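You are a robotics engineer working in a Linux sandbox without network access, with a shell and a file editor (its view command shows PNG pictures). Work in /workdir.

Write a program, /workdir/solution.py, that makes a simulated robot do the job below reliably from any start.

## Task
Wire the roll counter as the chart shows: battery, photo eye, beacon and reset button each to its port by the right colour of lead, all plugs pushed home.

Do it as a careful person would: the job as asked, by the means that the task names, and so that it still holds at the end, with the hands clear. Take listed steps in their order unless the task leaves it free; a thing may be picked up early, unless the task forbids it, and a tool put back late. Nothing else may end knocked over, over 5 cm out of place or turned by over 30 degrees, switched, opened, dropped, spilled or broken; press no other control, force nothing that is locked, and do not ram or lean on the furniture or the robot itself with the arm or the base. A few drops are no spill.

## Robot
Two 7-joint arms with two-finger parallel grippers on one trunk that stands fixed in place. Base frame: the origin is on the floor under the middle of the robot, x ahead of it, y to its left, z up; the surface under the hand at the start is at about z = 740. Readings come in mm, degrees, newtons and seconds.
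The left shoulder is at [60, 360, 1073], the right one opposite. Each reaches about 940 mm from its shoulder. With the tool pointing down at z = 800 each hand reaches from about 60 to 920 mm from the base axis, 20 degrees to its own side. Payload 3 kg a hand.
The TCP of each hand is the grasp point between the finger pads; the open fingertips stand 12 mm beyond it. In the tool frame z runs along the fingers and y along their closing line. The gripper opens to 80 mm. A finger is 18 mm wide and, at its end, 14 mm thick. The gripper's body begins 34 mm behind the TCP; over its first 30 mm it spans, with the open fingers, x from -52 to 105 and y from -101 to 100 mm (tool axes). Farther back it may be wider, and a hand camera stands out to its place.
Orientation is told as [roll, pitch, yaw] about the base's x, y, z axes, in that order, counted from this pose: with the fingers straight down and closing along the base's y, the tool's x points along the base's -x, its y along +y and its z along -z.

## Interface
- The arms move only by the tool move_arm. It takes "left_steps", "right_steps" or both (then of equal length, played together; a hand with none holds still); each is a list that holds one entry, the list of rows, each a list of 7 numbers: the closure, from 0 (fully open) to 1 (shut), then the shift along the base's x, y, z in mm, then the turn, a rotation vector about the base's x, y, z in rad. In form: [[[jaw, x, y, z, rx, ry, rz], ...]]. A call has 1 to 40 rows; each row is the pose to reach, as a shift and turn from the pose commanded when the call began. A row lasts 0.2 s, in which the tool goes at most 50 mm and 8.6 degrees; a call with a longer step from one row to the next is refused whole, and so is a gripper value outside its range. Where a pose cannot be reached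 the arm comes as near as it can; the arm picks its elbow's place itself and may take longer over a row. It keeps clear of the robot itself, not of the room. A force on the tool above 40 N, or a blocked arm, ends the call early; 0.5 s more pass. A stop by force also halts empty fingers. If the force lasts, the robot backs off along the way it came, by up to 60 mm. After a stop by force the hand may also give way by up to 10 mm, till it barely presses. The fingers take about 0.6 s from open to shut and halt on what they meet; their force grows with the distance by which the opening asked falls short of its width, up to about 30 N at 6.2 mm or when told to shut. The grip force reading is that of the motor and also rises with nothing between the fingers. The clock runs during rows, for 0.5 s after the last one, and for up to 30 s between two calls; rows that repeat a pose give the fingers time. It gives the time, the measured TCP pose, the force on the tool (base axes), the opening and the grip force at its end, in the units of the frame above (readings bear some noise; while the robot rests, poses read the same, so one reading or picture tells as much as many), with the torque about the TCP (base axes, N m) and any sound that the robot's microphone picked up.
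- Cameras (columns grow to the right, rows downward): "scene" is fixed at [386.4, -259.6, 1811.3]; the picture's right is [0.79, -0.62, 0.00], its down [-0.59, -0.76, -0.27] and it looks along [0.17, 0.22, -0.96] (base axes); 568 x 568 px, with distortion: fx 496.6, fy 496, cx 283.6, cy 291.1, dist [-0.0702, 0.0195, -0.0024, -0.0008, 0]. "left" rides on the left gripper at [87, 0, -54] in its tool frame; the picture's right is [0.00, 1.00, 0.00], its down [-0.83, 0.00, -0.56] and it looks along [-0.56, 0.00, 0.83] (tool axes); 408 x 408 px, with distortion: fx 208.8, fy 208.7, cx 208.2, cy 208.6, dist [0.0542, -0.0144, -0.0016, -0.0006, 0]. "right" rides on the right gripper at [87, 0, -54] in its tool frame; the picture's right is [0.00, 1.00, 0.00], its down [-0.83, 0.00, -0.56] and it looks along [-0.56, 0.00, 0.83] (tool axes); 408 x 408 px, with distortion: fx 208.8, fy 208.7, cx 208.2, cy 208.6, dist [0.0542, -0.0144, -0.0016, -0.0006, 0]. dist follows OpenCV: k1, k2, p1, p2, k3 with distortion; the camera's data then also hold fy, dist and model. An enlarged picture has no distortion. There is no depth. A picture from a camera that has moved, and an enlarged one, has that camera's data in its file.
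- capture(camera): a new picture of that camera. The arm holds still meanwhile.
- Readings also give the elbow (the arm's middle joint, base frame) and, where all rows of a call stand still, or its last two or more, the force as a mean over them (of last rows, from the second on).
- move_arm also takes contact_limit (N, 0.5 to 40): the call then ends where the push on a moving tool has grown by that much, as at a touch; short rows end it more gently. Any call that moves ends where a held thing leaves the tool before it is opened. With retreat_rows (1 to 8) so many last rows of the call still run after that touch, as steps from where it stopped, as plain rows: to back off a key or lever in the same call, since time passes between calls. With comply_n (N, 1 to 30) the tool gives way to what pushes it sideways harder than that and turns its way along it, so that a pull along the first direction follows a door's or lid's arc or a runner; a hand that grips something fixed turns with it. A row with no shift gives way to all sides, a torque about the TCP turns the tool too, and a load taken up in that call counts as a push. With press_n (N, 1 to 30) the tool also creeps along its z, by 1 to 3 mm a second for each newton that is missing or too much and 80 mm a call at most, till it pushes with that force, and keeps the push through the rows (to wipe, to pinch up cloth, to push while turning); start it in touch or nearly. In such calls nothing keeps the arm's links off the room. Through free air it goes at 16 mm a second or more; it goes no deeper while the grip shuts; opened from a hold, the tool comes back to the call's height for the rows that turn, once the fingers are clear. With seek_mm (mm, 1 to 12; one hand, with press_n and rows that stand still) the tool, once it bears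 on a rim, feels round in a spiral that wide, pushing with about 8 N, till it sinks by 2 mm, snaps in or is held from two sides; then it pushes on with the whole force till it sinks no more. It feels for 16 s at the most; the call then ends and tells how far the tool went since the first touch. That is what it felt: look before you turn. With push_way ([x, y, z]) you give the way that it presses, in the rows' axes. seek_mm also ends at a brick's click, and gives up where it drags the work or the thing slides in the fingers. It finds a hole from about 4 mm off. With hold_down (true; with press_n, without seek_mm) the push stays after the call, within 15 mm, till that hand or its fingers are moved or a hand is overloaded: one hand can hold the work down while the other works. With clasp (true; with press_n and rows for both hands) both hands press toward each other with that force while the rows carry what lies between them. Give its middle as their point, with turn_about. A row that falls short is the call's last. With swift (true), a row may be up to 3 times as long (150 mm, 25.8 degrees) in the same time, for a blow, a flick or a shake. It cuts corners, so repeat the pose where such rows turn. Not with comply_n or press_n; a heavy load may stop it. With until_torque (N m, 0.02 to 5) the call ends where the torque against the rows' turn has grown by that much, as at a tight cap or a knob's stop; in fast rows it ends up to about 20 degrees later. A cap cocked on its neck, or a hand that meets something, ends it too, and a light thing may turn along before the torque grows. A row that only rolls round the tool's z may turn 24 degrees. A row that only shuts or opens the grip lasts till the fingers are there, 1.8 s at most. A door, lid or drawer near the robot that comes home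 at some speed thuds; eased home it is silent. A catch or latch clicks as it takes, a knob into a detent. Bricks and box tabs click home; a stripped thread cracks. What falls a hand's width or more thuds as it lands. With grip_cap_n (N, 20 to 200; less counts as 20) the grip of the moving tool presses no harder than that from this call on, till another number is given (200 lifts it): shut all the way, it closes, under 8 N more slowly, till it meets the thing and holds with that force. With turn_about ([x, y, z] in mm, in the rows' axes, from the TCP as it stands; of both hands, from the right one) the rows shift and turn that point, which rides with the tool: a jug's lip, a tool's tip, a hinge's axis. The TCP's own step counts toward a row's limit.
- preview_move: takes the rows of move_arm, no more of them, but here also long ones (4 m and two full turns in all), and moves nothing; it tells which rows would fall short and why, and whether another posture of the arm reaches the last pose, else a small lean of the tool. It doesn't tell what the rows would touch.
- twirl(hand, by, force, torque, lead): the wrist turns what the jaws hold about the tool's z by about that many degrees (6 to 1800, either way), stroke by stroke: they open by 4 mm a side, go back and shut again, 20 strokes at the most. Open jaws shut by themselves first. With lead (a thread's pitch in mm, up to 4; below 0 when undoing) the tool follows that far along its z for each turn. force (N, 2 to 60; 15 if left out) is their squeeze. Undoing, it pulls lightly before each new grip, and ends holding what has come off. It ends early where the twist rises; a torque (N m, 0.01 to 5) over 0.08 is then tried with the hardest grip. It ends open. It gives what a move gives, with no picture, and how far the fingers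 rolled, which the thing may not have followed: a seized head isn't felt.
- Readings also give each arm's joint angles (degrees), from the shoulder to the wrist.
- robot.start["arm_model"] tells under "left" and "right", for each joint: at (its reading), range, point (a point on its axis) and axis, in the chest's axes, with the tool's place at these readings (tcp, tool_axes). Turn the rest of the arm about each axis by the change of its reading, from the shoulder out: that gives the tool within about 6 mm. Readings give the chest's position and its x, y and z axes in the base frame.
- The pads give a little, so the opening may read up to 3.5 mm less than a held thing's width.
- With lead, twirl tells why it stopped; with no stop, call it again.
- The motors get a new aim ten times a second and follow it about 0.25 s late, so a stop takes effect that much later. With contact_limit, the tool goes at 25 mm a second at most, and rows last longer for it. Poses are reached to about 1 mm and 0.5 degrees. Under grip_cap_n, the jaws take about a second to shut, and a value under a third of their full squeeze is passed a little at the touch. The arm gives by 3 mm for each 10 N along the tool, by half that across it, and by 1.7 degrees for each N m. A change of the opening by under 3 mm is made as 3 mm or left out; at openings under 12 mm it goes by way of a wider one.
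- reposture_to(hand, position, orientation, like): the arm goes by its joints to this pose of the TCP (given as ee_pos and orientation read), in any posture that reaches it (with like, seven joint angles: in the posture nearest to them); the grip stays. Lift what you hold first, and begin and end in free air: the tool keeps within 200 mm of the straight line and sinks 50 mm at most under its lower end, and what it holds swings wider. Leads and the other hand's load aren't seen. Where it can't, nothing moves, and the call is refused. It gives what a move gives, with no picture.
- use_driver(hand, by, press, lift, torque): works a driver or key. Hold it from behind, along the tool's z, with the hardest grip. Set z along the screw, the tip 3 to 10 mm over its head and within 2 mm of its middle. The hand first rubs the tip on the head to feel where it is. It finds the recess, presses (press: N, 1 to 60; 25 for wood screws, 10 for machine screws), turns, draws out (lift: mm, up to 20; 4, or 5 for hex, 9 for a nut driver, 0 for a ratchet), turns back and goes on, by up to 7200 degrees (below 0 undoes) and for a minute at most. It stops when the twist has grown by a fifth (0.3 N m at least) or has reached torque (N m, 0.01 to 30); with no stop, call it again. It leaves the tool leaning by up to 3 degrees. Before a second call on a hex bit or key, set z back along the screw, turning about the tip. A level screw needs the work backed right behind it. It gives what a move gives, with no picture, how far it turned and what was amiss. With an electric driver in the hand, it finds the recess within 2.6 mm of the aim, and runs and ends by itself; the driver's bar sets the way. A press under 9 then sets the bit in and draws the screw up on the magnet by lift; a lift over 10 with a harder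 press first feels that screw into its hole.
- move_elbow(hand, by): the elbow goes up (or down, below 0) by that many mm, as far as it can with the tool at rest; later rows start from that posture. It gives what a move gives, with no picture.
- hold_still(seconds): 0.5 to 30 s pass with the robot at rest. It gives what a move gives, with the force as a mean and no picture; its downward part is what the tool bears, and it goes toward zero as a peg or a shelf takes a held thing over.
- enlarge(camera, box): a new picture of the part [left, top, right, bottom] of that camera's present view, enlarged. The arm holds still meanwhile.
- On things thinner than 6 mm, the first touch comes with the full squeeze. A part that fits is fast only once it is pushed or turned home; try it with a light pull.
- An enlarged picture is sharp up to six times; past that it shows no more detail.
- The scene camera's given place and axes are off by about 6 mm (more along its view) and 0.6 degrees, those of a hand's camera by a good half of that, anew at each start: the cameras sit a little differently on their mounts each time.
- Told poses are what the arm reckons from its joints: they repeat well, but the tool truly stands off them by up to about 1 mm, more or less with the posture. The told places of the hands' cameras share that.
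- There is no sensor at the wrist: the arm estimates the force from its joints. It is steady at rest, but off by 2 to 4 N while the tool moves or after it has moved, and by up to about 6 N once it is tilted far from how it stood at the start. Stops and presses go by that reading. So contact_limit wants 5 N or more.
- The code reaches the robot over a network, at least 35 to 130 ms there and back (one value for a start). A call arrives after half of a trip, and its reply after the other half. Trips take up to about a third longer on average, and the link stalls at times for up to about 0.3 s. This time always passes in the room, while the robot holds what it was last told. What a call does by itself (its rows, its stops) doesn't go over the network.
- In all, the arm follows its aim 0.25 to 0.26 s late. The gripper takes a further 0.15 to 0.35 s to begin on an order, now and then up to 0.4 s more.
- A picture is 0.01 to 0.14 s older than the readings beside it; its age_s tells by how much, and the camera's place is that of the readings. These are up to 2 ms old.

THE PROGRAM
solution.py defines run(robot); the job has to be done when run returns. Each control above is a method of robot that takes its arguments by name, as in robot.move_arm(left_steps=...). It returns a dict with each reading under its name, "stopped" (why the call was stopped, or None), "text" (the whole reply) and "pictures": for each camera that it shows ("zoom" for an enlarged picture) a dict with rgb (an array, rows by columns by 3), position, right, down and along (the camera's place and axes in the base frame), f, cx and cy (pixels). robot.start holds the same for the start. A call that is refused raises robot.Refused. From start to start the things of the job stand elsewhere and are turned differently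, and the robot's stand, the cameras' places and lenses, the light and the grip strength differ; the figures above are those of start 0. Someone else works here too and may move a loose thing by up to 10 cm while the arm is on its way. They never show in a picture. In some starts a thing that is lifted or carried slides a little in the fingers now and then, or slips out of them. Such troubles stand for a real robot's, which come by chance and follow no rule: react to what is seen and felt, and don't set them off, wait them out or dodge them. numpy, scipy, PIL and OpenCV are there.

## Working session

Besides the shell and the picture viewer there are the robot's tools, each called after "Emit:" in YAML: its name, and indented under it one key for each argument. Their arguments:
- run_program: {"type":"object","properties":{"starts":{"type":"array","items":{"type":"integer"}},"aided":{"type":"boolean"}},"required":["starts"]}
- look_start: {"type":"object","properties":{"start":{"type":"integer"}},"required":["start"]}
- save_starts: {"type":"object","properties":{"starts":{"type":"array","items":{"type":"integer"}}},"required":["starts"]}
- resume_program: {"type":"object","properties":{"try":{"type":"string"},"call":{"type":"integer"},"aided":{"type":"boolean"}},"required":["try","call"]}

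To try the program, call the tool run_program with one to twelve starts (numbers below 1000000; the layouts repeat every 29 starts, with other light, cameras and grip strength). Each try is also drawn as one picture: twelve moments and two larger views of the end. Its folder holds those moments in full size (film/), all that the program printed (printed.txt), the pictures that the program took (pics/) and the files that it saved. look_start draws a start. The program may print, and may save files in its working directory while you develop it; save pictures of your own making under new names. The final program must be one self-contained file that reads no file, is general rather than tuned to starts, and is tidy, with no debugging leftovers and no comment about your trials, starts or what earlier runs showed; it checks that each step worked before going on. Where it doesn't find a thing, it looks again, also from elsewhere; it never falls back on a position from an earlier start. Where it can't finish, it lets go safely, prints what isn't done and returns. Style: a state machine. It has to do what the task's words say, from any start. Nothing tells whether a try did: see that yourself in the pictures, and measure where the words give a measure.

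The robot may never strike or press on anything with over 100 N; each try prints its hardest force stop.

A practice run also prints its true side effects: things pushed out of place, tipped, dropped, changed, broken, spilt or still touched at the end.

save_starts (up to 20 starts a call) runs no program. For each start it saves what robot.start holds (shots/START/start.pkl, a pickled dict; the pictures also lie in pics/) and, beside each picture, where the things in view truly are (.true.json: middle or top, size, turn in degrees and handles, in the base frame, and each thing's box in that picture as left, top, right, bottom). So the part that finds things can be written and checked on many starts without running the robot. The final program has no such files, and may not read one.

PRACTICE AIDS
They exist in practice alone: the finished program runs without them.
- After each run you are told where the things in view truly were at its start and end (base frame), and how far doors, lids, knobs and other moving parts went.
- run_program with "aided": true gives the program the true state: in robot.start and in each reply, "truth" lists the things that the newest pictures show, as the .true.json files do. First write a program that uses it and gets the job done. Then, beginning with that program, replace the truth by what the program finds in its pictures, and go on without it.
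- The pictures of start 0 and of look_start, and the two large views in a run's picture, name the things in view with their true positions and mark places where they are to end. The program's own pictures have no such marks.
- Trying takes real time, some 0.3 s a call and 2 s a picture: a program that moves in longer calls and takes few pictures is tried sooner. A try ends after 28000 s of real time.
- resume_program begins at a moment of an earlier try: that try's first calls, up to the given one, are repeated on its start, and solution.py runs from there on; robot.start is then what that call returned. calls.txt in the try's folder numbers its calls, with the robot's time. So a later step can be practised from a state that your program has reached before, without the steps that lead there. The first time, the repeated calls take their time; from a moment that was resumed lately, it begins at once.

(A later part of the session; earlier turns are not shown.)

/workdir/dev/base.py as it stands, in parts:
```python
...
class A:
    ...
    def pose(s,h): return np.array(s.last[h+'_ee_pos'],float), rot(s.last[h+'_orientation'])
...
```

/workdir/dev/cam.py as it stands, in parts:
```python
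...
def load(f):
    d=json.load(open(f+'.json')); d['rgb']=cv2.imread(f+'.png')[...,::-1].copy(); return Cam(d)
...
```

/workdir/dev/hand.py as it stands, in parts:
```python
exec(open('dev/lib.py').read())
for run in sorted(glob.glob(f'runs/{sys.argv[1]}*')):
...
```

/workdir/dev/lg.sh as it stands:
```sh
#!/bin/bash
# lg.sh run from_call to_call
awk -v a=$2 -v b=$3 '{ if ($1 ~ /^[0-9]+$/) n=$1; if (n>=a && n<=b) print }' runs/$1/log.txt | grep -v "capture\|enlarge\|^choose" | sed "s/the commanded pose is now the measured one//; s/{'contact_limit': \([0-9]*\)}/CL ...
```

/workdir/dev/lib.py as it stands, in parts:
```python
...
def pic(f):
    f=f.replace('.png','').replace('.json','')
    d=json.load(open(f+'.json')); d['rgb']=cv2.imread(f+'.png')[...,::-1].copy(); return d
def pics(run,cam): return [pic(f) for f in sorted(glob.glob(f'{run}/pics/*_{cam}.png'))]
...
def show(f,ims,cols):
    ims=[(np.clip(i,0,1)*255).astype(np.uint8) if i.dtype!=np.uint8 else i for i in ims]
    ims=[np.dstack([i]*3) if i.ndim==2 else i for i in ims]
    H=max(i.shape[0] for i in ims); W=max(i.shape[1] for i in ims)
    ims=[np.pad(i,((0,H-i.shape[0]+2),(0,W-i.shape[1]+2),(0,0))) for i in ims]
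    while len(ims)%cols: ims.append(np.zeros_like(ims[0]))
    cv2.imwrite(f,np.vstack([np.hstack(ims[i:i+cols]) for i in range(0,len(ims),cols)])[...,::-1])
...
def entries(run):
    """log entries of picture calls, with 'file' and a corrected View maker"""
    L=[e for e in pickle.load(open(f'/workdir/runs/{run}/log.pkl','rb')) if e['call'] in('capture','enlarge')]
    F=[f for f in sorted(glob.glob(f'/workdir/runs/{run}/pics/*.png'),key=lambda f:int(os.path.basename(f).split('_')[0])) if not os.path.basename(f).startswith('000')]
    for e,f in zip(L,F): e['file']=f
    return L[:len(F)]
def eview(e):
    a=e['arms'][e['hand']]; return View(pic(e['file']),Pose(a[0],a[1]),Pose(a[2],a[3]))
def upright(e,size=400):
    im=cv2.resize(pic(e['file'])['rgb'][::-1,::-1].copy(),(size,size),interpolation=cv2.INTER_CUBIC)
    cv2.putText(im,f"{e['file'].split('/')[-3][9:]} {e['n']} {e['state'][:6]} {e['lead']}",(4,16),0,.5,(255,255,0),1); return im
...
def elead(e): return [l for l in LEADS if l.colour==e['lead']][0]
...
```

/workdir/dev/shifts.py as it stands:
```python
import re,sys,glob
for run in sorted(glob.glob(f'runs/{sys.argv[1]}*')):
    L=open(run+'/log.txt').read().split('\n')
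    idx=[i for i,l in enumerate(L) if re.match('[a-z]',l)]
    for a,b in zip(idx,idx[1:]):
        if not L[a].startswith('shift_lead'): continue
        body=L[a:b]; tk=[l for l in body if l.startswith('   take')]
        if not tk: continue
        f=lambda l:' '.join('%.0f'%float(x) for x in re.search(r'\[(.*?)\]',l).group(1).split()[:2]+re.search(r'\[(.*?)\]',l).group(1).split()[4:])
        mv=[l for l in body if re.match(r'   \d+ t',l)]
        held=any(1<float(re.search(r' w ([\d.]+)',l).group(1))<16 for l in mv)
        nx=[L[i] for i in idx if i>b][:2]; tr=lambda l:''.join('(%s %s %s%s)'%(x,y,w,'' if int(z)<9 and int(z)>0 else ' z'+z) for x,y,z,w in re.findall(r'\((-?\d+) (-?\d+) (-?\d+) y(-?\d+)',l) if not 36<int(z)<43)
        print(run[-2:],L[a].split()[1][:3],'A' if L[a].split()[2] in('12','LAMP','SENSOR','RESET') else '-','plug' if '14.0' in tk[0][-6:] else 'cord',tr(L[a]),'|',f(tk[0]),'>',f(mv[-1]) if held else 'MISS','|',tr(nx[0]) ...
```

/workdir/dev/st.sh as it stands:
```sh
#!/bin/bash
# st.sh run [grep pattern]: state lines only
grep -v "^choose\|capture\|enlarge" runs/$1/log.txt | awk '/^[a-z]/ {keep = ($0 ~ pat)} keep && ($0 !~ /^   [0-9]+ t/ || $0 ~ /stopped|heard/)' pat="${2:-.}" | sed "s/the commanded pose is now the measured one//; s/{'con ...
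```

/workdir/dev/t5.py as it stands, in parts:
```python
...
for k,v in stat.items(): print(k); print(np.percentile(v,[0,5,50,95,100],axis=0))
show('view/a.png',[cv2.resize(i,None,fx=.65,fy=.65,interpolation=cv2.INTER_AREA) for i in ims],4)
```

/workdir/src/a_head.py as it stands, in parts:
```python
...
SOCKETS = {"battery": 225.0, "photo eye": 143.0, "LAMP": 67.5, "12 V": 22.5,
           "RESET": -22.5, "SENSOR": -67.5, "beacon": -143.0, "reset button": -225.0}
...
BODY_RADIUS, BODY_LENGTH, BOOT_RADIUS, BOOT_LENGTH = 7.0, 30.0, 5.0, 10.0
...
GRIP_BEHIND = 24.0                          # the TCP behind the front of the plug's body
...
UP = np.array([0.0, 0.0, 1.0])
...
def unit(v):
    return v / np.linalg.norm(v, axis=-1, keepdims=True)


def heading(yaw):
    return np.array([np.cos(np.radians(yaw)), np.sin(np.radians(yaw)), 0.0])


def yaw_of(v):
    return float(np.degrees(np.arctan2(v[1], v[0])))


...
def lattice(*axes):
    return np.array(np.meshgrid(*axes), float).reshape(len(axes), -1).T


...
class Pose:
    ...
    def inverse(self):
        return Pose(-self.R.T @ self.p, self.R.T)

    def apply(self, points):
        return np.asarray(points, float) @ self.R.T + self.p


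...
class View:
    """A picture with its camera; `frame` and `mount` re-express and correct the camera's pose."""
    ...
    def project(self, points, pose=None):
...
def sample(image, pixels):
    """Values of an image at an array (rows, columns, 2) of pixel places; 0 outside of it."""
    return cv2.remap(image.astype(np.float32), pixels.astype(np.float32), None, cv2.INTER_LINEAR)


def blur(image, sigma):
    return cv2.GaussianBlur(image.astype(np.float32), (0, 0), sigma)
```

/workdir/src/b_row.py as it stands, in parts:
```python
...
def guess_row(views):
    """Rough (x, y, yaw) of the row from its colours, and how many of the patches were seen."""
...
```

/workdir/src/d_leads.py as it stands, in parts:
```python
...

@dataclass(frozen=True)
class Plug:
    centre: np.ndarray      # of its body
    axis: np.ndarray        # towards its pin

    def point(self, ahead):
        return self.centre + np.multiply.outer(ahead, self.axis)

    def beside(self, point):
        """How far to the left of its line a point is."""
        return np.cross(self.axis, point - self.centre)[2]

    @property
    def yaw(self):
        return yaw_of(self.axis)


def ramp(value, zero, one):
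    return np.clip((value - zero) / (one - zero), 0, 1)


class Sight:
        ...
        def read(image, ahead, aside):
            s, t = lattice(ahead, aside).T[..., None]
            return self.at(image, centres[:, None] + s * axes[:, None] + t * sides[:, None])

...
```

```bash
cd /workdir && cat > dev/inhand.py <<'EOF'
def inhand(pattern):
    out=[]
    for run in sorted(glob.glob(f'/workdir/runs/{pattern}*')):
        for e in entries(os.path.basename(run)):
            if e['state']=='insert' and e['call']=='enlarge':
                a=e['arms'][e['hand']]; lead=elead(e); F=Pose(a[0],a[1]); tool=F.inverse()@Pose(a[4],a[5])
                P=[t for t in e['truth'] if t['name']==lead.colour+' plug']
                if not P: continue
                t=min(P,key=lambda t:np.linalg.norm(np.array(t['centre'])-a[4]))
                e['true_mid']=F.inverse().apply(t['centre']); e['t']=t; e['tool']=tool; out.append(e)
    return out
EOF
python3 - <<'EOF'
exec(open('dev/lib.py').read()); exec(open('dev/inhand.py').read())
E=inhand('011'); 
sel=[e for e in E if abs(e['t']['tilt']-90)>4][:10]+[e for e in E if e['t']['tilt']==90][::5][:5]
ims=[]
for e in sel:
    im=upright(e,330); cv2.putText(im,f"t{e['t']['tilt']} {e['t']['yaw']} dz{(e['true_mid']-e['tool'].p)[2]:.1f}",(4,320),0,.5,(255,255,0),1); ims.append(im)
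show('view/a.png',ims,5); print(sel[0]['t'], pic(sel[0]['file'])['rgb'].shape, pic(sel[0]['file'])['f'])
EOF
```

```text
{'name': 'blue plug', 'centre': [660.0, -33.0, 780.0], 'size': [14.0, 14.0, 54.0], 'yaw': -88.0, 'tilt': 98, 'foot_top_z': [769.0, 792.0]} (408, 408, 3) 1256.0
```

View /workdir/view/a.png

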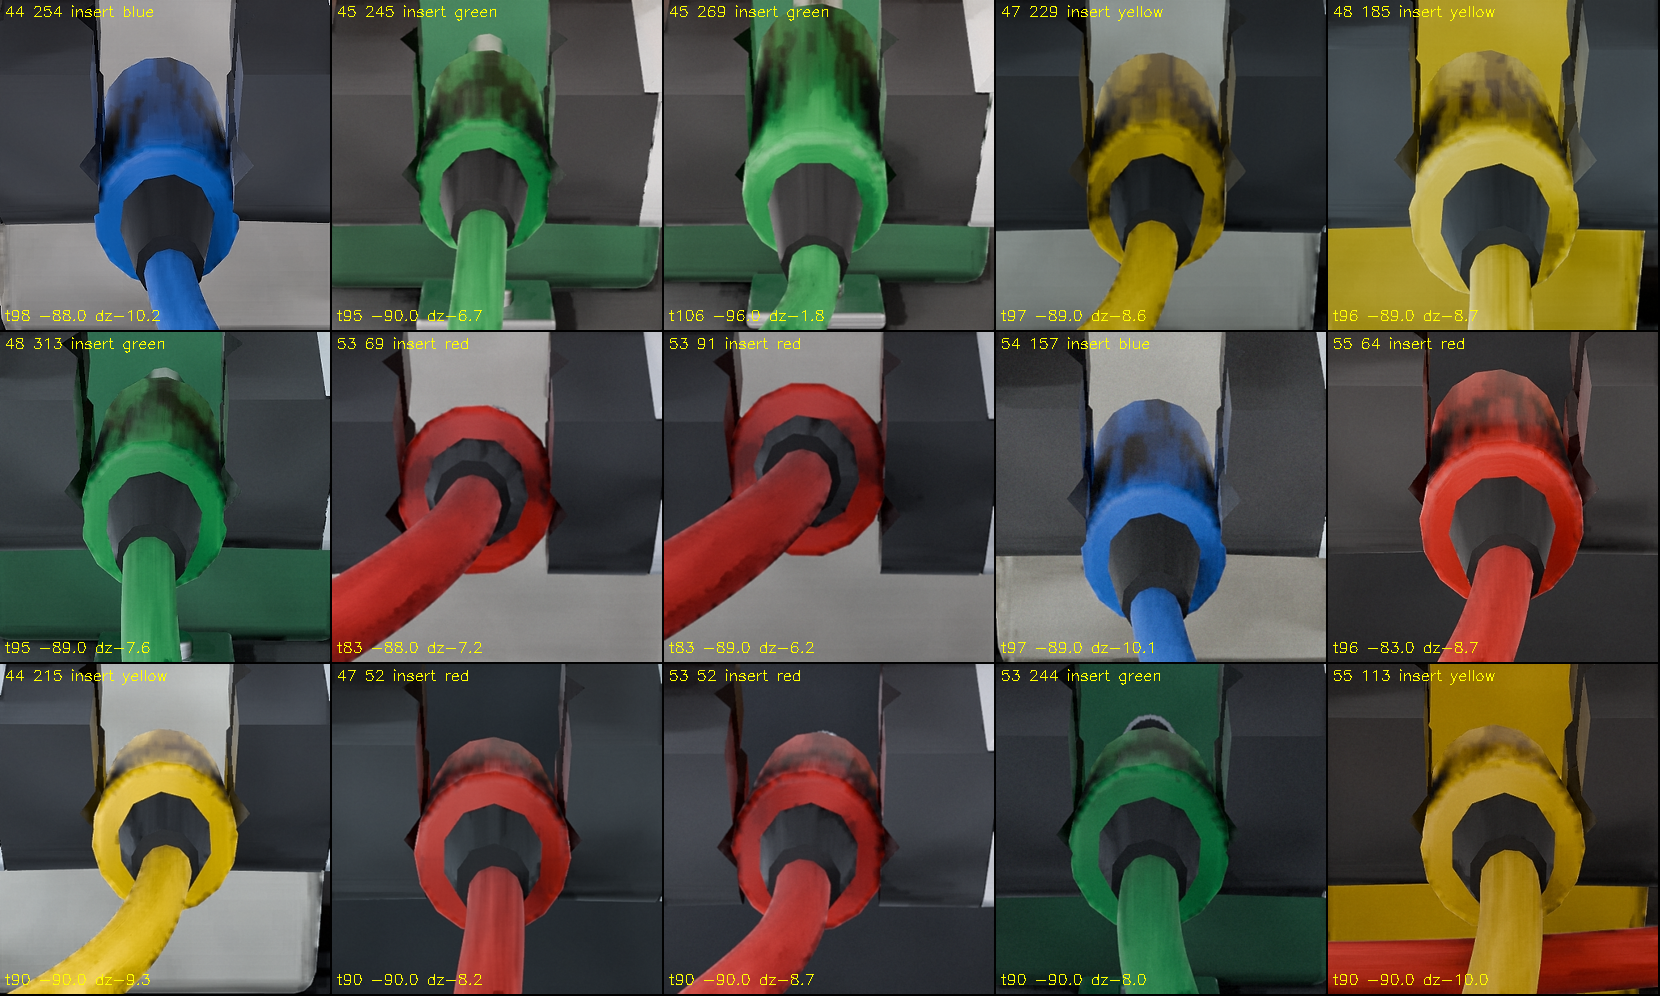

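```bash
cd /workdir && python3 dev/shifts.py 011; dev/st.sh 011_start45 "green" 150 | grep -v "^survey\|^insert\|inhand\|^carry" | sed -n 3,22p;  dev/st.sh 011_start48 "pick (blue|green)" 150 | head -20; dev/st.sh 011_start45 "check|press" 150 | head -12
```

```text
44 yel - cord (172 405 36)(198 370 36) | 23 297 -78 > -187 440 -124 | (-6 415 -7)(-17 356 -14) pick
44 gre - cord (134 -225 -110 z9)(150 -251 -135) | 31 -413 -24 > -68 -475 -36 | (65 -314 -121 z9)(79 -347 -152) shift
44 gre - cord (65 -314 -121 z9)(79 -347 -152) | -67 -481 -32 > -99 -510 -32 | (37 -351 -122 z9)(50 -383 -151) shift
44 gre - cord (37 -351 -122 z9)(50 -383 -151) | -105 -509 -44 > -158 -510 -54 | (8 -385 -134 z9)(15 -420 -165) shift
44 gre - cord (8 -385 -134 z9)(15 -420 -165) | -161 -513 -56 > -188 -545 -53 | (-26 -415 -132 z9)(-16 -448 -162) shift
44 gre - plug (-26 -415 -132 z9)(-16 -448 -162) | -34 -426 89 > -34 -402 69 | (-29 -389 -108)(16 -426 -151) pick
45 red - cord (123 360 1)(123 316 0) | -57 365 33 > -58 365 33 | (122 360 -4)(121 316 0) shift
45 red - cord (122 360 -4)(121 316 0) | -66 326 -62 > -68 475 -103 | (91 367 -39)(49 329 -46) pick
45 red A plug (-65 413 38) | -64 413 38 > -39 488 38 | (-39 479 53) pick
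45 blu - plug (-8 -376 7)(-1 -420 7) | -9 -376 7 > 67 -401 7 | (69 -401 -1)(59 -444 -5) pick
45 blu A plug (-72 -393 -56) | -72 -392 -57 > -47 -443 -57 | (-49 -440 -61) pick
45 gre - cord (87 -285 25)(106 -325 25) | -75 -373 -27 > -188 -405 -30 | (-36 -311 24)(-2 -383 19) pick
47 red - cord (75 337 -6)(72 294 -6) | -114 350 54 > -189 441 36 | (-9 385 -23)(-45 316 -27) pick
47 yel A plug (-175 408 150 z11) | -175 409 -32 > -175 434 -12 | (-148 416 143) shift
47 yel A cord (-148 416 143) | -115 371 73 > -40 371 52 | (-47 408 107) pick
47 gre - cord (165 -208 -23)(148 -248 -23) | 11 -305 80 > -188 -405 80 | (-29 -315 -26)(-42 -359 -25) pick
53 red - cord (156 291 28)(177 253 28) | -18 296 -90 > -158 510 -127 | (-7 411 -12)(-15 370 -7) pick
53 red A cord (-68 403 75 z11) | -85 353 49 > -35 453 48 | (-23 486 81) pick
53 yel - cord (69 466 8)(71 442 15) | -116 435 65 > -158 440 62 | (25 473 5)(24 425 10) pick
53 gre - cord (162 -300 -35)(137 -336 -35) | -37 -294 91 > -188 -439 124 | (-30 -323 2)(-16 -396 -3) pick
54 red - cord (149 328 -20)(134 287 -20) | -25 391 20 > -157 440 23 | (25 406 -13)(-11 328 -22) pick
54 blu - plug (36 -401 11)(44 -444 11) | 35 -401 12 > 110 -402 12 | (111 -401 10)(91 -460 1) pick
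55 red - plug (119 317 33)(143 280 33) | 120 316 8 > 120 441 8 | (121 441 5)(136 257 -57) shift
55 red - cord (121 441 5)(136 257 -57) | 65 434 25 > 22 510 21 | (75 530 36)(110 283 -76) pick
55 red A plug (-125 347 12 z10) | -123 348 39 > -47 422 39 | (-52 410 -48) pick
57 gre - cord (206 -231 -26)(185 -271 -26) | 29 -295 82 > -188 -440 96 | (-36 -328 -8)(-39 -370 -7) pick
 take [-75.2 -373.2 13.3 0. -27.1] open 23 thick 5.0
pick green reset button t357.9  (-36 -311 7 y24 t90) (-2 -383 7 y19 t90)
 seen [-37. -310.2] y24 [-3.5 -382.8] y20 317
 take [-45.1 -313.7 16. 25. 24.4] open 32 thick 14.0
put_back green reset button t397.9  (-74 -226 56 y8 t144) (-102 -366 7 y-42 t90)
 253 t410.4 r 1r [-44.2 -313.9 27.1 24.8 24.8] F [0.6, 0.4, 2.6] w 13.1 g 22.9 CL8 1 : the force on the tool changed by as much as was asked; the comm
pick green reset button t416.0  (-36 -293 13 y46 t106) (21 -425 7 y-1 t90)
 seen [-34.1 -294.2] y48 [19.5 -425.2] y-0 328
 take [-37.9 -296.5 16. 25. 51. ] open 32 thick 14.0
check_plug green reset button t458.8  (-23 -252 13 y-23 t106) (-111 -364 7 y-53 t90)
 gap green reset button None
pick green reset button t470.6  (-23 -252 13 y-23 t106) (-111 -364 7 y-53 t90)
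 seen [-24.7 -250.6] y-15 [-111.3 -363.5] y-53 320
 take [-115.9 -356.2 16. 25. -52.3] open 32 thick 14.0
 298 t496.5 r 5r [-23.7 -225.2 49.5 22.8 -0. ] F [-2.0, -1.0, -1.9] w 12.5 g 22.6 5 : [18.5, -0.6, -0.3] heard: snap
pick blue beacon t326.3  (154 -259 7 y20 t90) (168 -301 7 y20 t90)
 seen [152.6 -260.6] y21 [167.4 -302.1] y21 317
pick blue beacon t334.4  (154 -259 7 y20 t90) (168 -301 7 y20 t90)
 seen [151.9 -261.1] y21 [166.8 -302.7] y21 303
pick blue beacon t342.7  (154 -259 7 y20 t90) (168 -301 7 y20 t90)
 seen [152.8 -260.9] y21 [167.7 -302.4] y20 310
 take [159.4 -303.9 16. 25. 20. ] open 32 thick 14.0
pick blue LAMP t375.2  (-104 -347 7 y111 t90) (-15 -143 40 y0 t91)
 seen [-106.4 -343.3] y-69 270
 take [-109.2 -333. 16. 25. -69.3] open 32 thick 14.0
pick green reset button t404.2  (47 -289 7 y38 t90) (80 -349 7 y30 t90)
 seen [46.9 -290.6] y39 [79. -350.9] y30 324
pick green reset button t413.0  (47 -289 7 y38 t90) (80 -349 7 y30 t90)
 seen [46.8 -290.3] y39 [79. -350.7] y30 328
pick green reset button t421.6  (47 -289 7 y38 t90) (80 -349 7 y30 t90)
 seen [46.6 -290.2] y39 [78.8 -350.6] y31 328
 take [72.1 -353.5 16. 25. 42.4] open 37 thick 14.0
pick green reset button t479.4  (-105 -284 7 y110 t90) (83 -344 7 y44 t90)
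 seen [-105.1 -285.2] y110 [81.4 -345.5] y45 321
 take [-101. -294.1 16. 25. 97.4] open 37 thick 14.0
check_plug blue LAMP t302.9  (-14 -144 40 y-1 t90) (-23 65 40 y4 t91)
 gap blue LAMP 8.5
press_again blue LAMP t306.7  (-14 -144 40 y-1 t90) (-23 65 40 y4 t91)
 take [-32.5 67.5 46. 25. 0. ] open 26 thick 14.0
check_plug blue LAMP t318.5  (-14 -144 40 y-1 t90) (-21 66 40 y2 t91)
 gap blue LAMP 6.0
press_again blue LAMP t322.4  (-14 -144 40 y-1 t90) (-21 66 40 y2 t91)
 take [-30. 67.5 46. 25. 0. ] open 26 thick 14.0
 214 t330.8 r 5r [-20. 67.3 44.4 24.2 -0.1] F [-21.5, -7.3, 2.4] w 12.8 g 22.6 heard: snap
check_plug blue LAMP t333.8  (-14 -144 40 y-1 t90) (-15 66 40 y0 t91)
 gap blue LAMP 0.5
check_plug green reset button t458.8  (-23 -252 13 y-23 t106) (-111 -364 7 y-53 t90)
```

```bash
cd /workdir && python3 - <<'EOF'
exec(open('dev/lib.py').read())
E=entries('011_start44'); A=[e for e in E if e['lead']=='green' and e['call']=='capture' and e['state']=='survey']
E=entries('011_start48'); B=[e for e in E if e['lead'] in('blue','green') and e['state']=='pick']
E=entries('011_start45'); C=[e for e in E if e['state']=='check_plug']
print(len(A),len(B),len(C))
show('view/a.png',[upright(e,280) for e in A[:6]+B[:6]+C[:6]],6)
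EOF
```

```text
6 8 5
```

View /workdir/view/a.png

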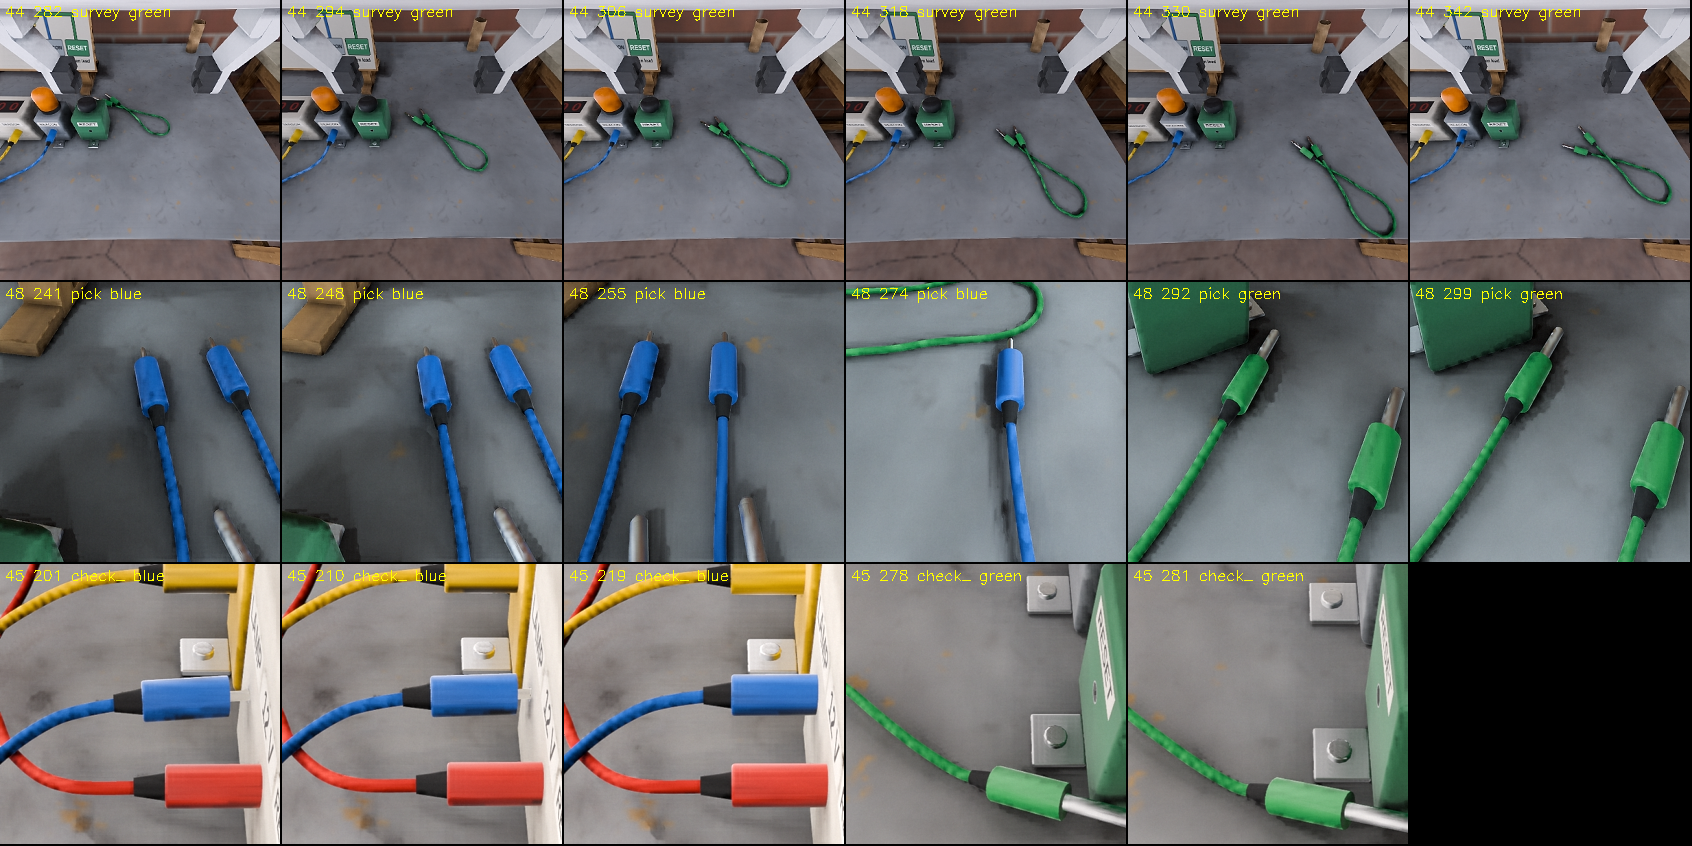

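```bash
cd /workdir && dev/lg.sh 011_start45 191 198 190; grep -h preview runs/011*/log.txt | cut -c1-170| head -5; python3 - <<'EOF'
exec(open('dev/lib.py').read())
import re
# insertion statistics: truth of pin tip before insertion vs. result
for run in sorted(glob.glob('runs/01[01]*')):
    L=pickle.load(open(run+'/log.pkl','rb')); T=open(run+'/log.txt').read().split('\n'); out=[]
    rough,_=guess_row([View(pics(run,c)[0]) for c in ('scene','left','right')])
    o=np.array([760 if rough[0]>735 else 710,50*round(rough[1]/50),740])
    line={int(l.split()[0]):l for l in T if re.match(r'   \d+ t',l)}
    for i,e in enumerate(L):
        if e['state']=='insert' and e['n'] in line and 'seek_mm' in line[e['n']]:
            q=L[i-1]; a=q['arms'][q['hand']]; lead=elead(q)
            P=[t for t in q['truth'] if t['name']==lead.colour+' plug']
            if not P: continue
            t=min(P,key=lambda t:np.linalg.norm(np.array(t['centre'])-a[4])); h=(40+lead.pin)/2
            yaw=(t['yaw']+90+90)%180-90; tip=np.array(t['centre'])-o+h*np.array([1,np.radians(yaw),np.radians(t['tilt']-90)])-[0,SOCKETS[q['socket']],40]
            dt=float(line[e['n']].split()[1][1:])-float(line[q['n']].split()[1][1:])
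            ok='snap' in line[e['n']]
            if not ok or dt>5 or np.hypot(*tip[1:])>2.2: out.append(f"{lead.colour[0]}({tip[1]:.1f},{tip[2]:.1f},y{yaw:.0f},t{t['tilt']-90}){dt:.0f}s{'' if ok else ' NO'}")
    print(run[7:8]+run[-2:],' '.join(out))
EOF
```

```text
 191 t289.8 r 30r [-63.5 67.2 48.7 24.9 -0. ] F [-0.8, -1.2, -1.5] w 13.1 g 23.4 
insert blue LAMP t289.8 truth (-14 -144 40 y0 t90) (-55 67 41 y0 t94)
 inhand truth (-14 -144 40 y0 t90) (-55 67 41 y0 t94) tcp [-63.5 67.2 48.7 24.9 -0. ]
 193 t290.7 r 2r [-42.7 66.9 48.5 25. -0.1] F [0.4, -1.5, -0.6] w 13.1 g 23.4 
 194 t291.5 r 1r [-43.2 68.4 49.6 24.7 0.3] F [0.3, -1.1, -1.8] w 13.1 g 23.0 
 195 t298.0 r 5r [-31.2 67.3 44. 23.5 0.2] F [-0.4, 0.4, -2.7] w 13.1 g 23.1 5 : it sank and bears again, or is held from two sides; the right tool went since the first touch: [6.6, -2.0, -4
 196 t299.5 r 5r [-26.6 67.6 43. 23. 0.3] F [-27.6, -9.8, 3.5] w 13.1 g 22.8 
 197 t301.7 r 2r [-26.6 67.5 43.1 22.9 0.3] F [-1.2, -0.5, 0.1] w 24.0 g 0.0 
 198 t302.9 r 3r [-17. 67.6 150.1 23.8 0.4] F [2.1, -0.1, -2.4] w 24.0 g 0.0 
check_plug blue LAMP t302.9 truth (-14 -144 40 y-1 t90) (-23 65 40 y4 t91)
   192 preview left hand would fall short: row 26, 27, 28 (row 26: joint 2, 7 at its end (1 is at the shoulder); short by 1.0 mm and 16.0 degrees; another posture of the 
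   193 preview left hand would fall short: row 26, 27, 29, 30, 31 (row 26: joint 2, 7 at its end (1 is at the shoulder); short by 2.0 mm and 14.0 degrees; another posture
   194 preview left hand would fall short: row 27, 28, 29, 30 (row 27: joint 2, 7 at its end (1 is at the shoulder); short by 1.0 mm and 12.0 degrees; another posture of 
   207 preview left hand would fall short: row 26, 27, 28, 31, 32 (row 26: joint 2, 7 at its end (1 is at the shoulder); short by 2.0 mm and 17.0 degrees; another posture
   208 preview left hand would fall short: row 26, 27, 28, 29, 30 (row 26: joint 2, 7 at its end (1 is at the shoulder); short by 1.0 mm and 16.0 degrees; another posture
029 y(0.5,2.4,y0,t3)4s g(0.6,0.0,y1,t0)6s g(-0.1,4.8,y-1,t3)17s NO g(0.5,0.0,y0,t0)5s
032 y(-1.0,3.4,y-1,t3)4s g(1.6,0.6,y1,t1)6s g(1.5,-0.6,y0,t-1)5s
035 b(-2.5,1.5,y-1,t1)5s g(-1.0,1.0,y0,t0)6s g(-1.1,1.2,y-1,t2)6s
040 g(0.0,0.0,y0,t0)6s g(1.5,0.0,y0,t0)5s
041 r(0.1,1.0,y-1,t0)11s g(0.0,0.0,y0,t0)6s g(-1.1,0.6,y-1,t1)6s
042 r(-0.5,0.0,y0,t0)18s NO y(-1.0,2.4,y-1,t3)4s g(-2.0,-0.4,y0,t1)7s
043 y(0.5,2.9,y0,t4)4s g(0.6,0.0,y1,t0)6s g(-0.5,-1.0,y0,t0)6s
044 g(0.0,0.0,y0,t0)6s
144 b(0.0,2.9,y0,t4)5s b(1.4,3.8,y2,t8)17s NO
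145 r(0.9,0.6,y1,t-1)18s NO b(1.5,3.9,y0,t4)6s NO g(0.0,5.1,y0,t5)18s NO g(-2.1,16.8,y-5,t16)18s NO g(0.4,0.0,y-1,t0)6s
147 y(1.0,2.8,y1,t6)11s g(0.0,-0.6,y0,t-1)6s g(1.1,-1.0,y1,t0)6s
148 y(-0.1,2.3,y2,t7)5s NO y(-2.4,0.5,y-2,t1)4s b(0.0,3.9,y0,t4)6s g(0.6,5.1,y1,t5)18s NO
153 r(1.4,-1.1,y2,t-7)11s NO r(1.9,-0.5,y1,t-8)10s NO g(0.0,1.0,y0,t0)6s g(1.5,0.0,y0,t0)6s
154 r(-2.0,1.4,y0,t1)4s b(1.0,2.3,y1,t7)6s g(0.0,0.0,y0,t0)6s g(-1.1,-1.0,y-1,t0)6s
155 r(3.1,3.6,y7,t6)4s r(-26.1,-1.6,y-61,t-6)8s NO g(0.0,5.1,y0,t5)7s g(-1.5,1.2,y0,t2)6s
157 r(0.0,0.0,y0,t0)18s NO g(0.0,1.0,y0,t0)6s g(1.1,1.0,y1,t0)6s
```

```bash
cd /workdir && python3 - <<'EOF'
p='src/d_leads.py'; s=open(p).read()
s=s.replace('''@dataclass(frozen=True)
class Lay:''','''def held_plug(view, tcp, lead):
    """The plug between the fingers, seen from behind against something grey; None if it is unclear.

    Its pitch and height follow from the top edges of its front rim and of its black boot.
    """
    step = 0.2
    front = tcp + GRIP_BEHIND * heading(0) + np.outer(np.arange(11, -20, -step), UP)
    rgb = sample(view.rgb, view.project(front[:, None] + lattice([0], np.linspace(-1.5, 1.5, 9), [0]))).mean(1)
    pure = cv2.cvtColor(np.float32([[[lead.hue, 1, 1]]]), cv2.COLOR_HSV2RGB).ravel()
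    chroma = ndimage.gaussian_filter1d(rgb @ unit(pure - pure.mean()), 1)
    tint = chroma / (rgb.max(1) + 0.05)
    backdrop = np.median(tint[:12])
    tinted = ndimage.binary_opening(tint > backdrop + 0.3 * (tint.max() - backdrop), np.ones(5))
    rim = tinted.argmax()
    if tint.max() - backdrop < 0.2 or not 12 < rim < len(front) - 30:
        return None
    drop = (chroma[:-6] - chroma[6:]) * (np.arange(len(front) - 6) > rim + 5) * (tint[6:] < 0.5 * tint.max())
    ray = front[drop.argmax() + 3] - view.pose.p
    rear = view.pose.p + ray * (1 - BODY_LENGTH / ray[0]) - BOOT_RADIUS * UP
    nose = front[rim] - BODY_RADIUS * UP
    return Plug((rear + nose) / 2, unit(nose - rear))


@dataclass(frozen=True)
class Lay:''')
s=s.replace('''    @property
    def yaw(self):
        return yaw_of(self.axis)
''','''    @property
    def yaw(self):
        return yaw_of(self.axis)

    @property
    def pitch(self):
        return float(np.degrees(np.arcsin(self.axis[2])))
''')
open(p,'w').write(s)
EOF
cat > dev/t10.py <<'EOF'
exec(open('dev/lib.py').read()); exec(open('dev/inhand.py').read())
E=inhand(sys.argv[1]); R=[]; ims=[]
for e in E:
    if e['socket'] in('photo eye','reset button') and len(sys.argv)<3: continue
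    lead=elead(e); p=held_plug(eview(e),e['tool'].p,lead); t=e['t']; h=(40+lead.pin)/2
    tp=t['tilt']-90; tz=e['true_mid'][2]+h*np.radians(tp)
    if p is None: print('none',e['file']); ims.append(upright(e,250)); continue
    dp=p.pitch-tp; dz=p.point(15+lead.pin)[2]-tz
    R.append((tp,dp,dz))
    if abs(dp)>2 or abs(dz)>2: print(e['file'][14:26],e['n'],lead.colour,'true',tp,'dp %.1f dz %.1f'%(dp,dz)); ims.append(upright(e,250))
R=np.array(R); print(len(R),np.median(R,0),R.std(0)); print(np.polyfit(R[:,0],R[:,1],1))
if ims: show('view/a.png',ims[:18],6)
EOF
python3 dev/t10.py 01
```

```text
010_start29/ 218 blue true 0 dp -3.6 dz -3.9
010_start29/ 269 green true 3 dp -7.5 dz -7.8
010_start29/ 306 green true 0 dp -4.9 dz -5.7
010_start32/ 129 blue true 0 dp -6.6 dz -6.3
010_start32/ 175 blue true 0 dp -5.9 dz -5.3
010_start32/ 211 green true 0 dp -6.7 dz -7.7
010_start35/ 214 blue true 1 dp -5.8 dz -5.7
010_start35/ 244 blue true 0 dp -5.1 dz -4.4
010_start35/ 295 green true 2 dp -7.2 dz -8.4
010_start40/ 67 red true 0 dp -2.3 dz -2.2
010_start40/ 85 red true 4 dp -4.8 dz -3.2
010_start40/ 121 yellow true 0 dp -3.7 dz -3.8
010_start40/ 336 green true 1 dp -8.3 dz -7.6
010_start41/ 191 blue true 0 dp -3.6 dz -2.9
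010_start41/ 238 green true 1 dp -6.8 dz -6.8
010_start42/ 235 blue true 0 dp -6.1 dz -4.6
010_start42/ 253 blue true 0 dp -5.6 dz -4.7
010_start42/ 325 green true 0 dp -6.6 dz -6.3
010_start43/ 85 red true 0 dp -3.9 dz -3.3
010_start43/ 250 green true 0 dp -7.2 dz -8.5
010_start44/ 116 yellow true 0 dp -5.3 dz -3.1
011_start44/ 215 yellow true 0 dp -4.1 dz -2.1
011_start45/ 162 blue true 0 dp -4.9 dz -4.3
011_start45/ 192 blue true 4 dp -6.6 dz -6.1
011_start47/ 250 blue true 2 dp 3.3 dz 1.3
011_start47/ 317 green true 0 dp -5.6 dz -6.1
011_start48/ 262 blue true 3 dp -4.6 dz -3.6
011_start48/ 280 blue true 1 dp -4.2 dz -2.5
011_start53/ 69 red true -7 dp 2.5 dz 0.7
011_start53/ 91 red true -7 dp 23.8 dz 5.0
011_start53/ 125 red true 0 dp -2.9 dz -2.5
011_start53/ 195 blue true 0 dp -2.9 dz -2.9
011_start53/ 213 blue true 0 dp -4.7 dz -4.1
011_start53/ 262 green true 0 dp -5.9 dz -7.5
011_start54/ 139 blue true 2 dp -3.7 dz -3.5
011_start54/ 194 green true 0 dp -6.3 dz -6.4
011_start55/ 94 red true -6 dp 23.8 dz 5.5
011_start55/ 151 blue true 0 dp -5.3 dz -4.0
011_start55/ 169 blue true -1 dp -4.4 dz -2.9
011_start55/ 204 green true 2 dp -6.0 dz -6.3
011_start57/ 117 blue true 0 dp -4.0 dz -3.6
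011_start57/ 135 blue true 0 dp -3.9 dz -3.7
011_start57/ 184 green true 0 dp -4.2 dz -5.1
91 [ 0.   -0.14 -0.5 ] [2.23 4.87 3.02]
[-0.74 -0.7 ]
```

```bash
cd /workdir && cat > dev/t11.py <<'EOF'
exec(open('dev/lib.py').read()); exec(open('dev/inhand.py').read())
E=[e for e in inhand('01') if (e['file'][20:25],e['n']) in {('art29',218),('art32',211),('art40',85),('art44',116),('art35',244),('art53',91)} or (e['file'][23:25],e['n']) in {('29',218),('32',211),('40',85),('44',116),('35',244),('53',91)}]
ims=[]
for e in E:
    v=eview(e); lead=elead(e); tcp=e['tool'].p
    front = tcp + GRIP_BEHIND * heading(0) + np.outer(np.arange(11, -20, -.2), UP)
    px=v.project(front[:, None] + lattice([0], np.linspace(-1.5, 1.5, 9), [0])); rgb=sample(v.rgb,px).mean(1)
    pure = cv2.cvtColor(np.float32([[[lead.hue, 1, 1]]]), cv2.COLOR_HSV2RGB).ravel(); ch=rgb @ unit(pure - pure.mean()); tint=ch/(rgb.max(1)+.05)
    im=pic(e['file'])['rgb'].copy()
    for k,(c,col) in enumerate(((ch,(255,255,255)),(tint,(255,0,255)))):
        cv2.polylines(im,[np.c_[400-c*180,px[:,4,1]].astype(np.int32)],False,col,1)
    cv2.polylines(im,[px[:,4].astype(np.int32)],False,(0,255,255),1)
    ims.append(im[::-1,::-1].copy())
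show('view/a.png',ims,3)
EOF
python3 dev/t11.py
```

```text
(no output)
```

View /workdir/view/a.png

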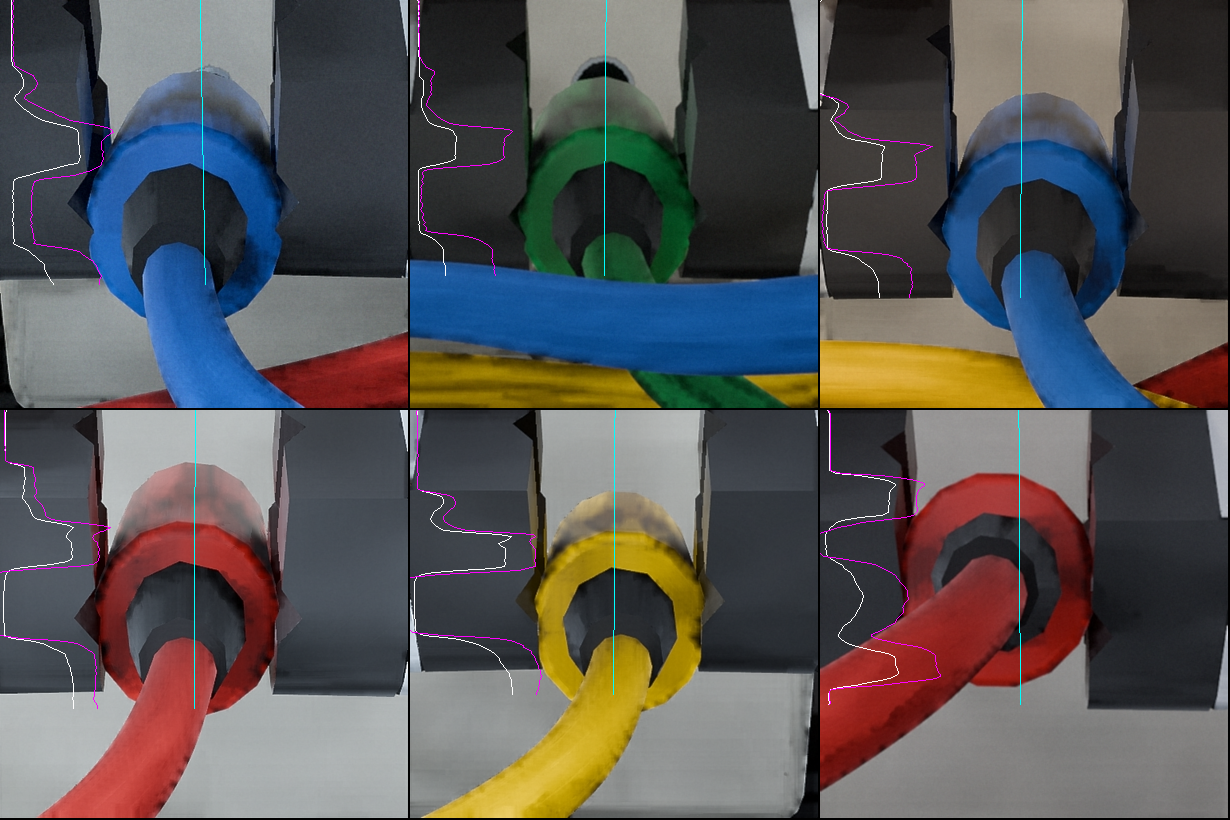

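```bash
cd /workdir && python3 - <<'EOF'
p='src/d_leads.py'; s=open(p).read()
a=s.index('def held_plug'); b=s.index('@dataclass(frozen=True)\nclass Lay:')
s=s[:a]+'''def arc_sides(view, centres, radius, half_angle):
    """The colours just inside and just outside the upper arcs of circles that face the camera."""
    angles = np.radians(np.linspace(-half_angle, half_angle, 15))
    spokes = np.c_[0 * angles, np.sin(angles), np.cos(angles)]
    rgb = blur(view.rgb, 1.2)
    return [sample(rgb, view.project(centres[:, None] + (radius + by) * spokes)) for by in (-0.4, 0.4)]


def held_plug(view, tcp, lead):
    """The plug between the fingers, seen from behind; None if it is unclear.

    Its place follows from the arcs of its black boot and of its front rim. Where it points
    down so far that the rim is hidden, it is taken to lie along the line of sight.
    """
    pure = cv2.cvtColor(np.float32([[[lead.hue, 1, 1]]]), cv2.COLOR_HSV2RGB).ravel()
    rears = tcp + lattice([GRIP_BEHIND - BODY_LENGTH], np.arange(-1.5, 1.6, 0.25), np.arange(-16, -2, 0.2))
    inside, outside = arc_sides(view, rears, BOOT_RADIUS - 0.3, 70)
    scores = ((outside - inside) @ unit(pure - pure.mean())).mean(1)
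    if scores.max() < 0.04:
        return None
    rear = rears[scores.argmax()]

    ray = rear + BODY_RADIUS * UP - view.pose.p
    hidden = rear + BODY_LENGTH * ray / ray[0]
    noses = hidden + lattice([0], np.arange(-3, 3.1, 0.3), np.arange(0.8, 15, 0.15))
    inside, outside = arc_sides(view, noses, BODY_RADIUS - 0.1, 42)
    scores = np.percentile(np.linalg.norm(outside - inside, axis=2) / ((outside + inside).max(2) + 0.1), 30, axis=1)
    nose = noses[scores.argmax()] if scores.max() > 0.03 else hidden
    held_plug.scores = scores.max()
    return Plug((rear + nose) / 2, unit(nose - rear))


'''+s[b:]
open(p,'w').write(s)
EOF
sed -i "s/'dp %.1f dz %.1f'%(dp,dz))/'dp %.1f dz %.1f sc %.3f'%(dp,dz,held_plug.scores))/; s/R.append((tp,dp,dz))/R.append((tp,dp,dz,held_plug.scores,p.yaw-((t['yaw']+180)%180-90)))/" dev/t10.py; echo 'print(np.sort(R[:,3])[:20])' >> dev/t10.py; python3 dev/t10.py 01 all
```

```text
010_start29/ 117 red true 1 dp 10.1 dz 7.4 sc 0.388
010_start29/ 147 yellow true 0 dp 13.5 dz 10.7 sc 0.505
010_start29/ 176 yellow true 3 dp -9.1 dz -6.6 sc 0.192
010_start29/ 200 blue true 0 dp 14.6 dz 10.9 sc 0.496
010_start29/ 218 blue true 0 dp 11.8 dz 8.7 sc 0.497
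010_start29/ 248 green true 0 dp 12.8 dz 13.2 sc 0.406
010_start29/ 269 green true 3 dp 6.4 dz 7.4 sc 0.549
010_start29/ 306 green true 0 dp 12.6 dz 13.0 sc 0.493
010_start32/ 69 red true 1 dp 12.2 dz 8.3 sc 0.294
010_start32/ 91 yellow true 0 dp 15.5 dz 12.3 sc 0.426
010_start32/ 109 yellow true 3 dp 12.4 dz 9.7 sc 0.449
010_start32/ 129 blue true 0 dp 17.7 dz 12.6 sc 0.212
010_start32/ 175 blue true 0 dp 15.5 dz 11.4 sc 0.414
010_start32/ 211 green true 0 dp 13.8 dz 14.0 sc 0.555
010_start35/ 119 red true 0 dp 15.0 dz 10.2 sc 0.400
010_start35/ 149 yellow true 2 dp 13.1 dz 10.0 sc 0.224
010_start35/ 193 yellow true -1 dp 13.3 dz 10.7 sc 0.413
010_start35/ 214 blue true 1 dp 15.3 dz 11.0 sc 0.248
010_start35/ 244 blue true 0 dp -5.7 dz -4.6 sc 0.256
010_start35/ 278 green true 0 dp 2.2 dz 1.5 sc 0.322
010_start40/ 85 red true 4 dp 8.3 dz 6.4 sc 0.327
010_start40/ 103 yellow true 0 dp 12.9 dz 9.0 sc 0.328
010_start40/ 121 yellow true 0 dp 15.1 dz 10.9 sc 0.150
010_start40/ 168 blue true 0 dp 16.5 dz 12.7 sc 0.161
010_start40/ 336 green true 1 dp 11.7 dz 13.7 sc 0.514
010_start41/ 81 red true 1 dp 11.9 dz 8.9 sc 0.219
010_start41/ 99 yellow true 0 dp 10.9 dz 8.8 sc 0.263
010_start41/ 129 yellow true 0 dp -7.4 dz -5.6 sc 0.208
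010_start41/ 161 blue true 1 dp -7.0 dz -5.2 sc 0.210
010_start41/ 191 blue true 0 dp 14.5 dz 11.4 sc 0.231
010_start41/ 238 green true 1 dp -7.3 dz -7.0 sc 0.291
010_start42/ 129 red true 0 dp 13.5 dz 9.8 sc 0.354
010_start42/ 181 yellow true 2 dp 13.9 dz 10.8 sc 0.274
010_start42/ 211 yellow true 3 dp 10.2 dz 8.5 sc 0.260
010_start42/ 235 blue true 0 dp 13.5 dz 10.9 sc 0.501
010_start42/ 253 blue true 0 dp 12.9 dz 9.8 sc 0.532
010_start42/ 307 green true 0 dp 12.6 dz 13.1 sc 0.439
010_start42/ 325 green true 0 dp 12.6 dz 14.1 sc 0.399
010_start43/ 85 red true 0 dp 13.7 dz 9.4 sc 0.445
010_start43/ 119 yellow true 0 dp 13.3 dz 10.4 sc 0.241
010_start43/ 149 yellow true 4 dp -13.1 dz -10.1 sc 0.252
010_start43/ 185 blue true 0 dp -7.9 dz -6.3 sc 0.158
010_start43/ 210 blue true 1 dp 14.5 dz 10.5 sc 0.353
010_start43/ 228 green true 0 dp 4.1 dz 3.6 sc 0.248
010_start43/ 250 green true 0 dp 15.4 dz 15.8 sc 0.496
010_start44/ 64 red true 3 dp 12.2 dz 9.5 sc 0.548
010_start44/ 98 yellow true 0 dp 15.2 dz 12.0 sc 0.441
010_start44/ 116 yellow true 0 dp 13.5 dz 11.6 sc 0.490
010_start44/ 137 blue true 0 dp 12.5 dz 10.0 sc 0.205
011_start44/ 197 yellow true 1 dp 12.0 dz 10.4 sc 0.434
011_start44/ 215 yellow true 0 dp 13.7 dz 11.9 sc 0.326
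011_start44/ 236 blue true 4 dp 12.9 dz 10.7 sc 0.256
011_start44/ 274 blue true 0 dp 16.6 dz 12.9 sc 0.292
011_start45/ 112 yellow true 0 dp 11.2 dz 7.9 sc 0.240
011_start45/ 130 yellow true 1 dp 13.0 dz 9.9 sc 0.251
011_start45/ 162 blue true 0 dp 14.9 dz 11.3 sc 0.195
011_start45/ 192 blue true 4 dp 12.3 dz 8.8 sc 0.369
011_start45/ 245 green true 5 dp -13.2 dz -14.3 sc 0.243
011_start45/ 295 green true 0 dp -9.4 dz -9.7 sc 0.186
011_start47/ 183 yellow true 1 dp 13.8 dz 10.8 sc 0.288
011_start47/ 229 yellow true 7 dp 10.3 dz 8.2 sc 0.587
011_start47/ 250 blue true 2 dp 14.0 dz 9.9 sc 0.167
011_start47/ 268 blue true 0 dp 2.3 dz 1.8 sc 0.270
011_start47/ 299 green true -1 dp -3.6 dz -4.1 sc 0.230
011_start48/ 185 yellow true 6 dp 10.0 dz 7.0 sc 0.370
011_start48/ 209 yellow true 0 dp 12.6 dz 9.0 sc 0.450
011_start48/ 227 yellow true 2 dp -6.4 dz -4.0 sc 0.349
011_start48/ 262 blue true 3 dp 9.6 dz 7.9 sc 0.480
011_start48/ 280 blue true 1 dp 13.4 dz 11.5 sc 0.544
011_start48/ 313 green true 5 dp 9.5 dz 10.6 sc 0.419
011_start53/ 69 red true -7 dp 2.9 dz 1.4 sc 0.391
011_start53/ 91 red true -7 dp 12.9 dz 8.8 sc 0.392
011_start53/ 125 red true 0 dp 14.8 dz 10.4 sc 0.415
011_start53/ 156 yellow true 2 dp 14.3 dz 10.3 sc 0.290
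011_start53/ 174 yellow true 0 dp 15.2 dz 11.3 sc 0.446
011_start53/ 195 blue true 0 dp 11.5 dz 8.4 sc 0.190
011_start53/ 213 blue true 0 dp -5.5 dz -4.4 sc 0.281
011_start53/ 262 green true 0 dp 14.7 dz 14.4 sc 0.528
011_start54/ 70 red true 1 dp 14.0 dz 9.6 sc 0.233
011_start54/ 88 yellow true -1 dp 14.0 dz 10.9 sc 0.433
011_start54/ 106 yellow true 0 dp 15.3 dz 12.2 sc 0.573
011_start54/ 139 blue true 2 dp 14.9 dz 11.1 sc 0.507
011_start54/ 176 green true 0 dp -6.3 dz -6.0 sc 0.268
011_start54/ 194 green true 0 dp 2.1 dz 2.7 sc 0.268
011_start55/ 94 red true -6 dp 3.1 dz 2.5 sc 0.421
011_start55/ 113 yellow true 0 dp 12.7 dz 10.6 sc 0.288
011_start55/ 131 yellow true 1 dp 11.7 dz 10.3 sc 0.329
011_start55/ 151 blue true 0 dp -6.4 dz -4.6 sc 0.211
011_start55/ 169 blue true -1 dp -5.3 dz -3.2 sc 0.249
011_start55/ 204 green true 2 dp 1.9 dz 2.4 sc 0.285
011_start57/ 59 red true 1 dp 13.6 dz 9.1 sc 0.275
011_start57/ 78 yellow true 0 dp 14.4 dz 10.6 sc 0.275
011_start57/ 96 yellow true 0 dp -5.4 dz -4.1 sc 0.180
011_start57/ 117 blue true 0 dp 13.8 dz 10.4 sc 0.211
011_start57/ 135 blue true 0 dp 10.5 dz 7.5 sc 0.219
011_start57/ 184 green true 0 dp 13.5 dz 13.6 sc 0.362
125 [ 0.   11.24  8.51  0.33  0.64] [2.51 7.8  6.42 0.12 7.1 ]
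[-0.41  7.5 ]
[0.15 0.16 0.16 0.17 0.18 0.19 0.19 0.19 0.2  0.2  0.2  0.21 0.21 0.21 0.21 0.21 0.21 0.21 0.22 0.22]
```

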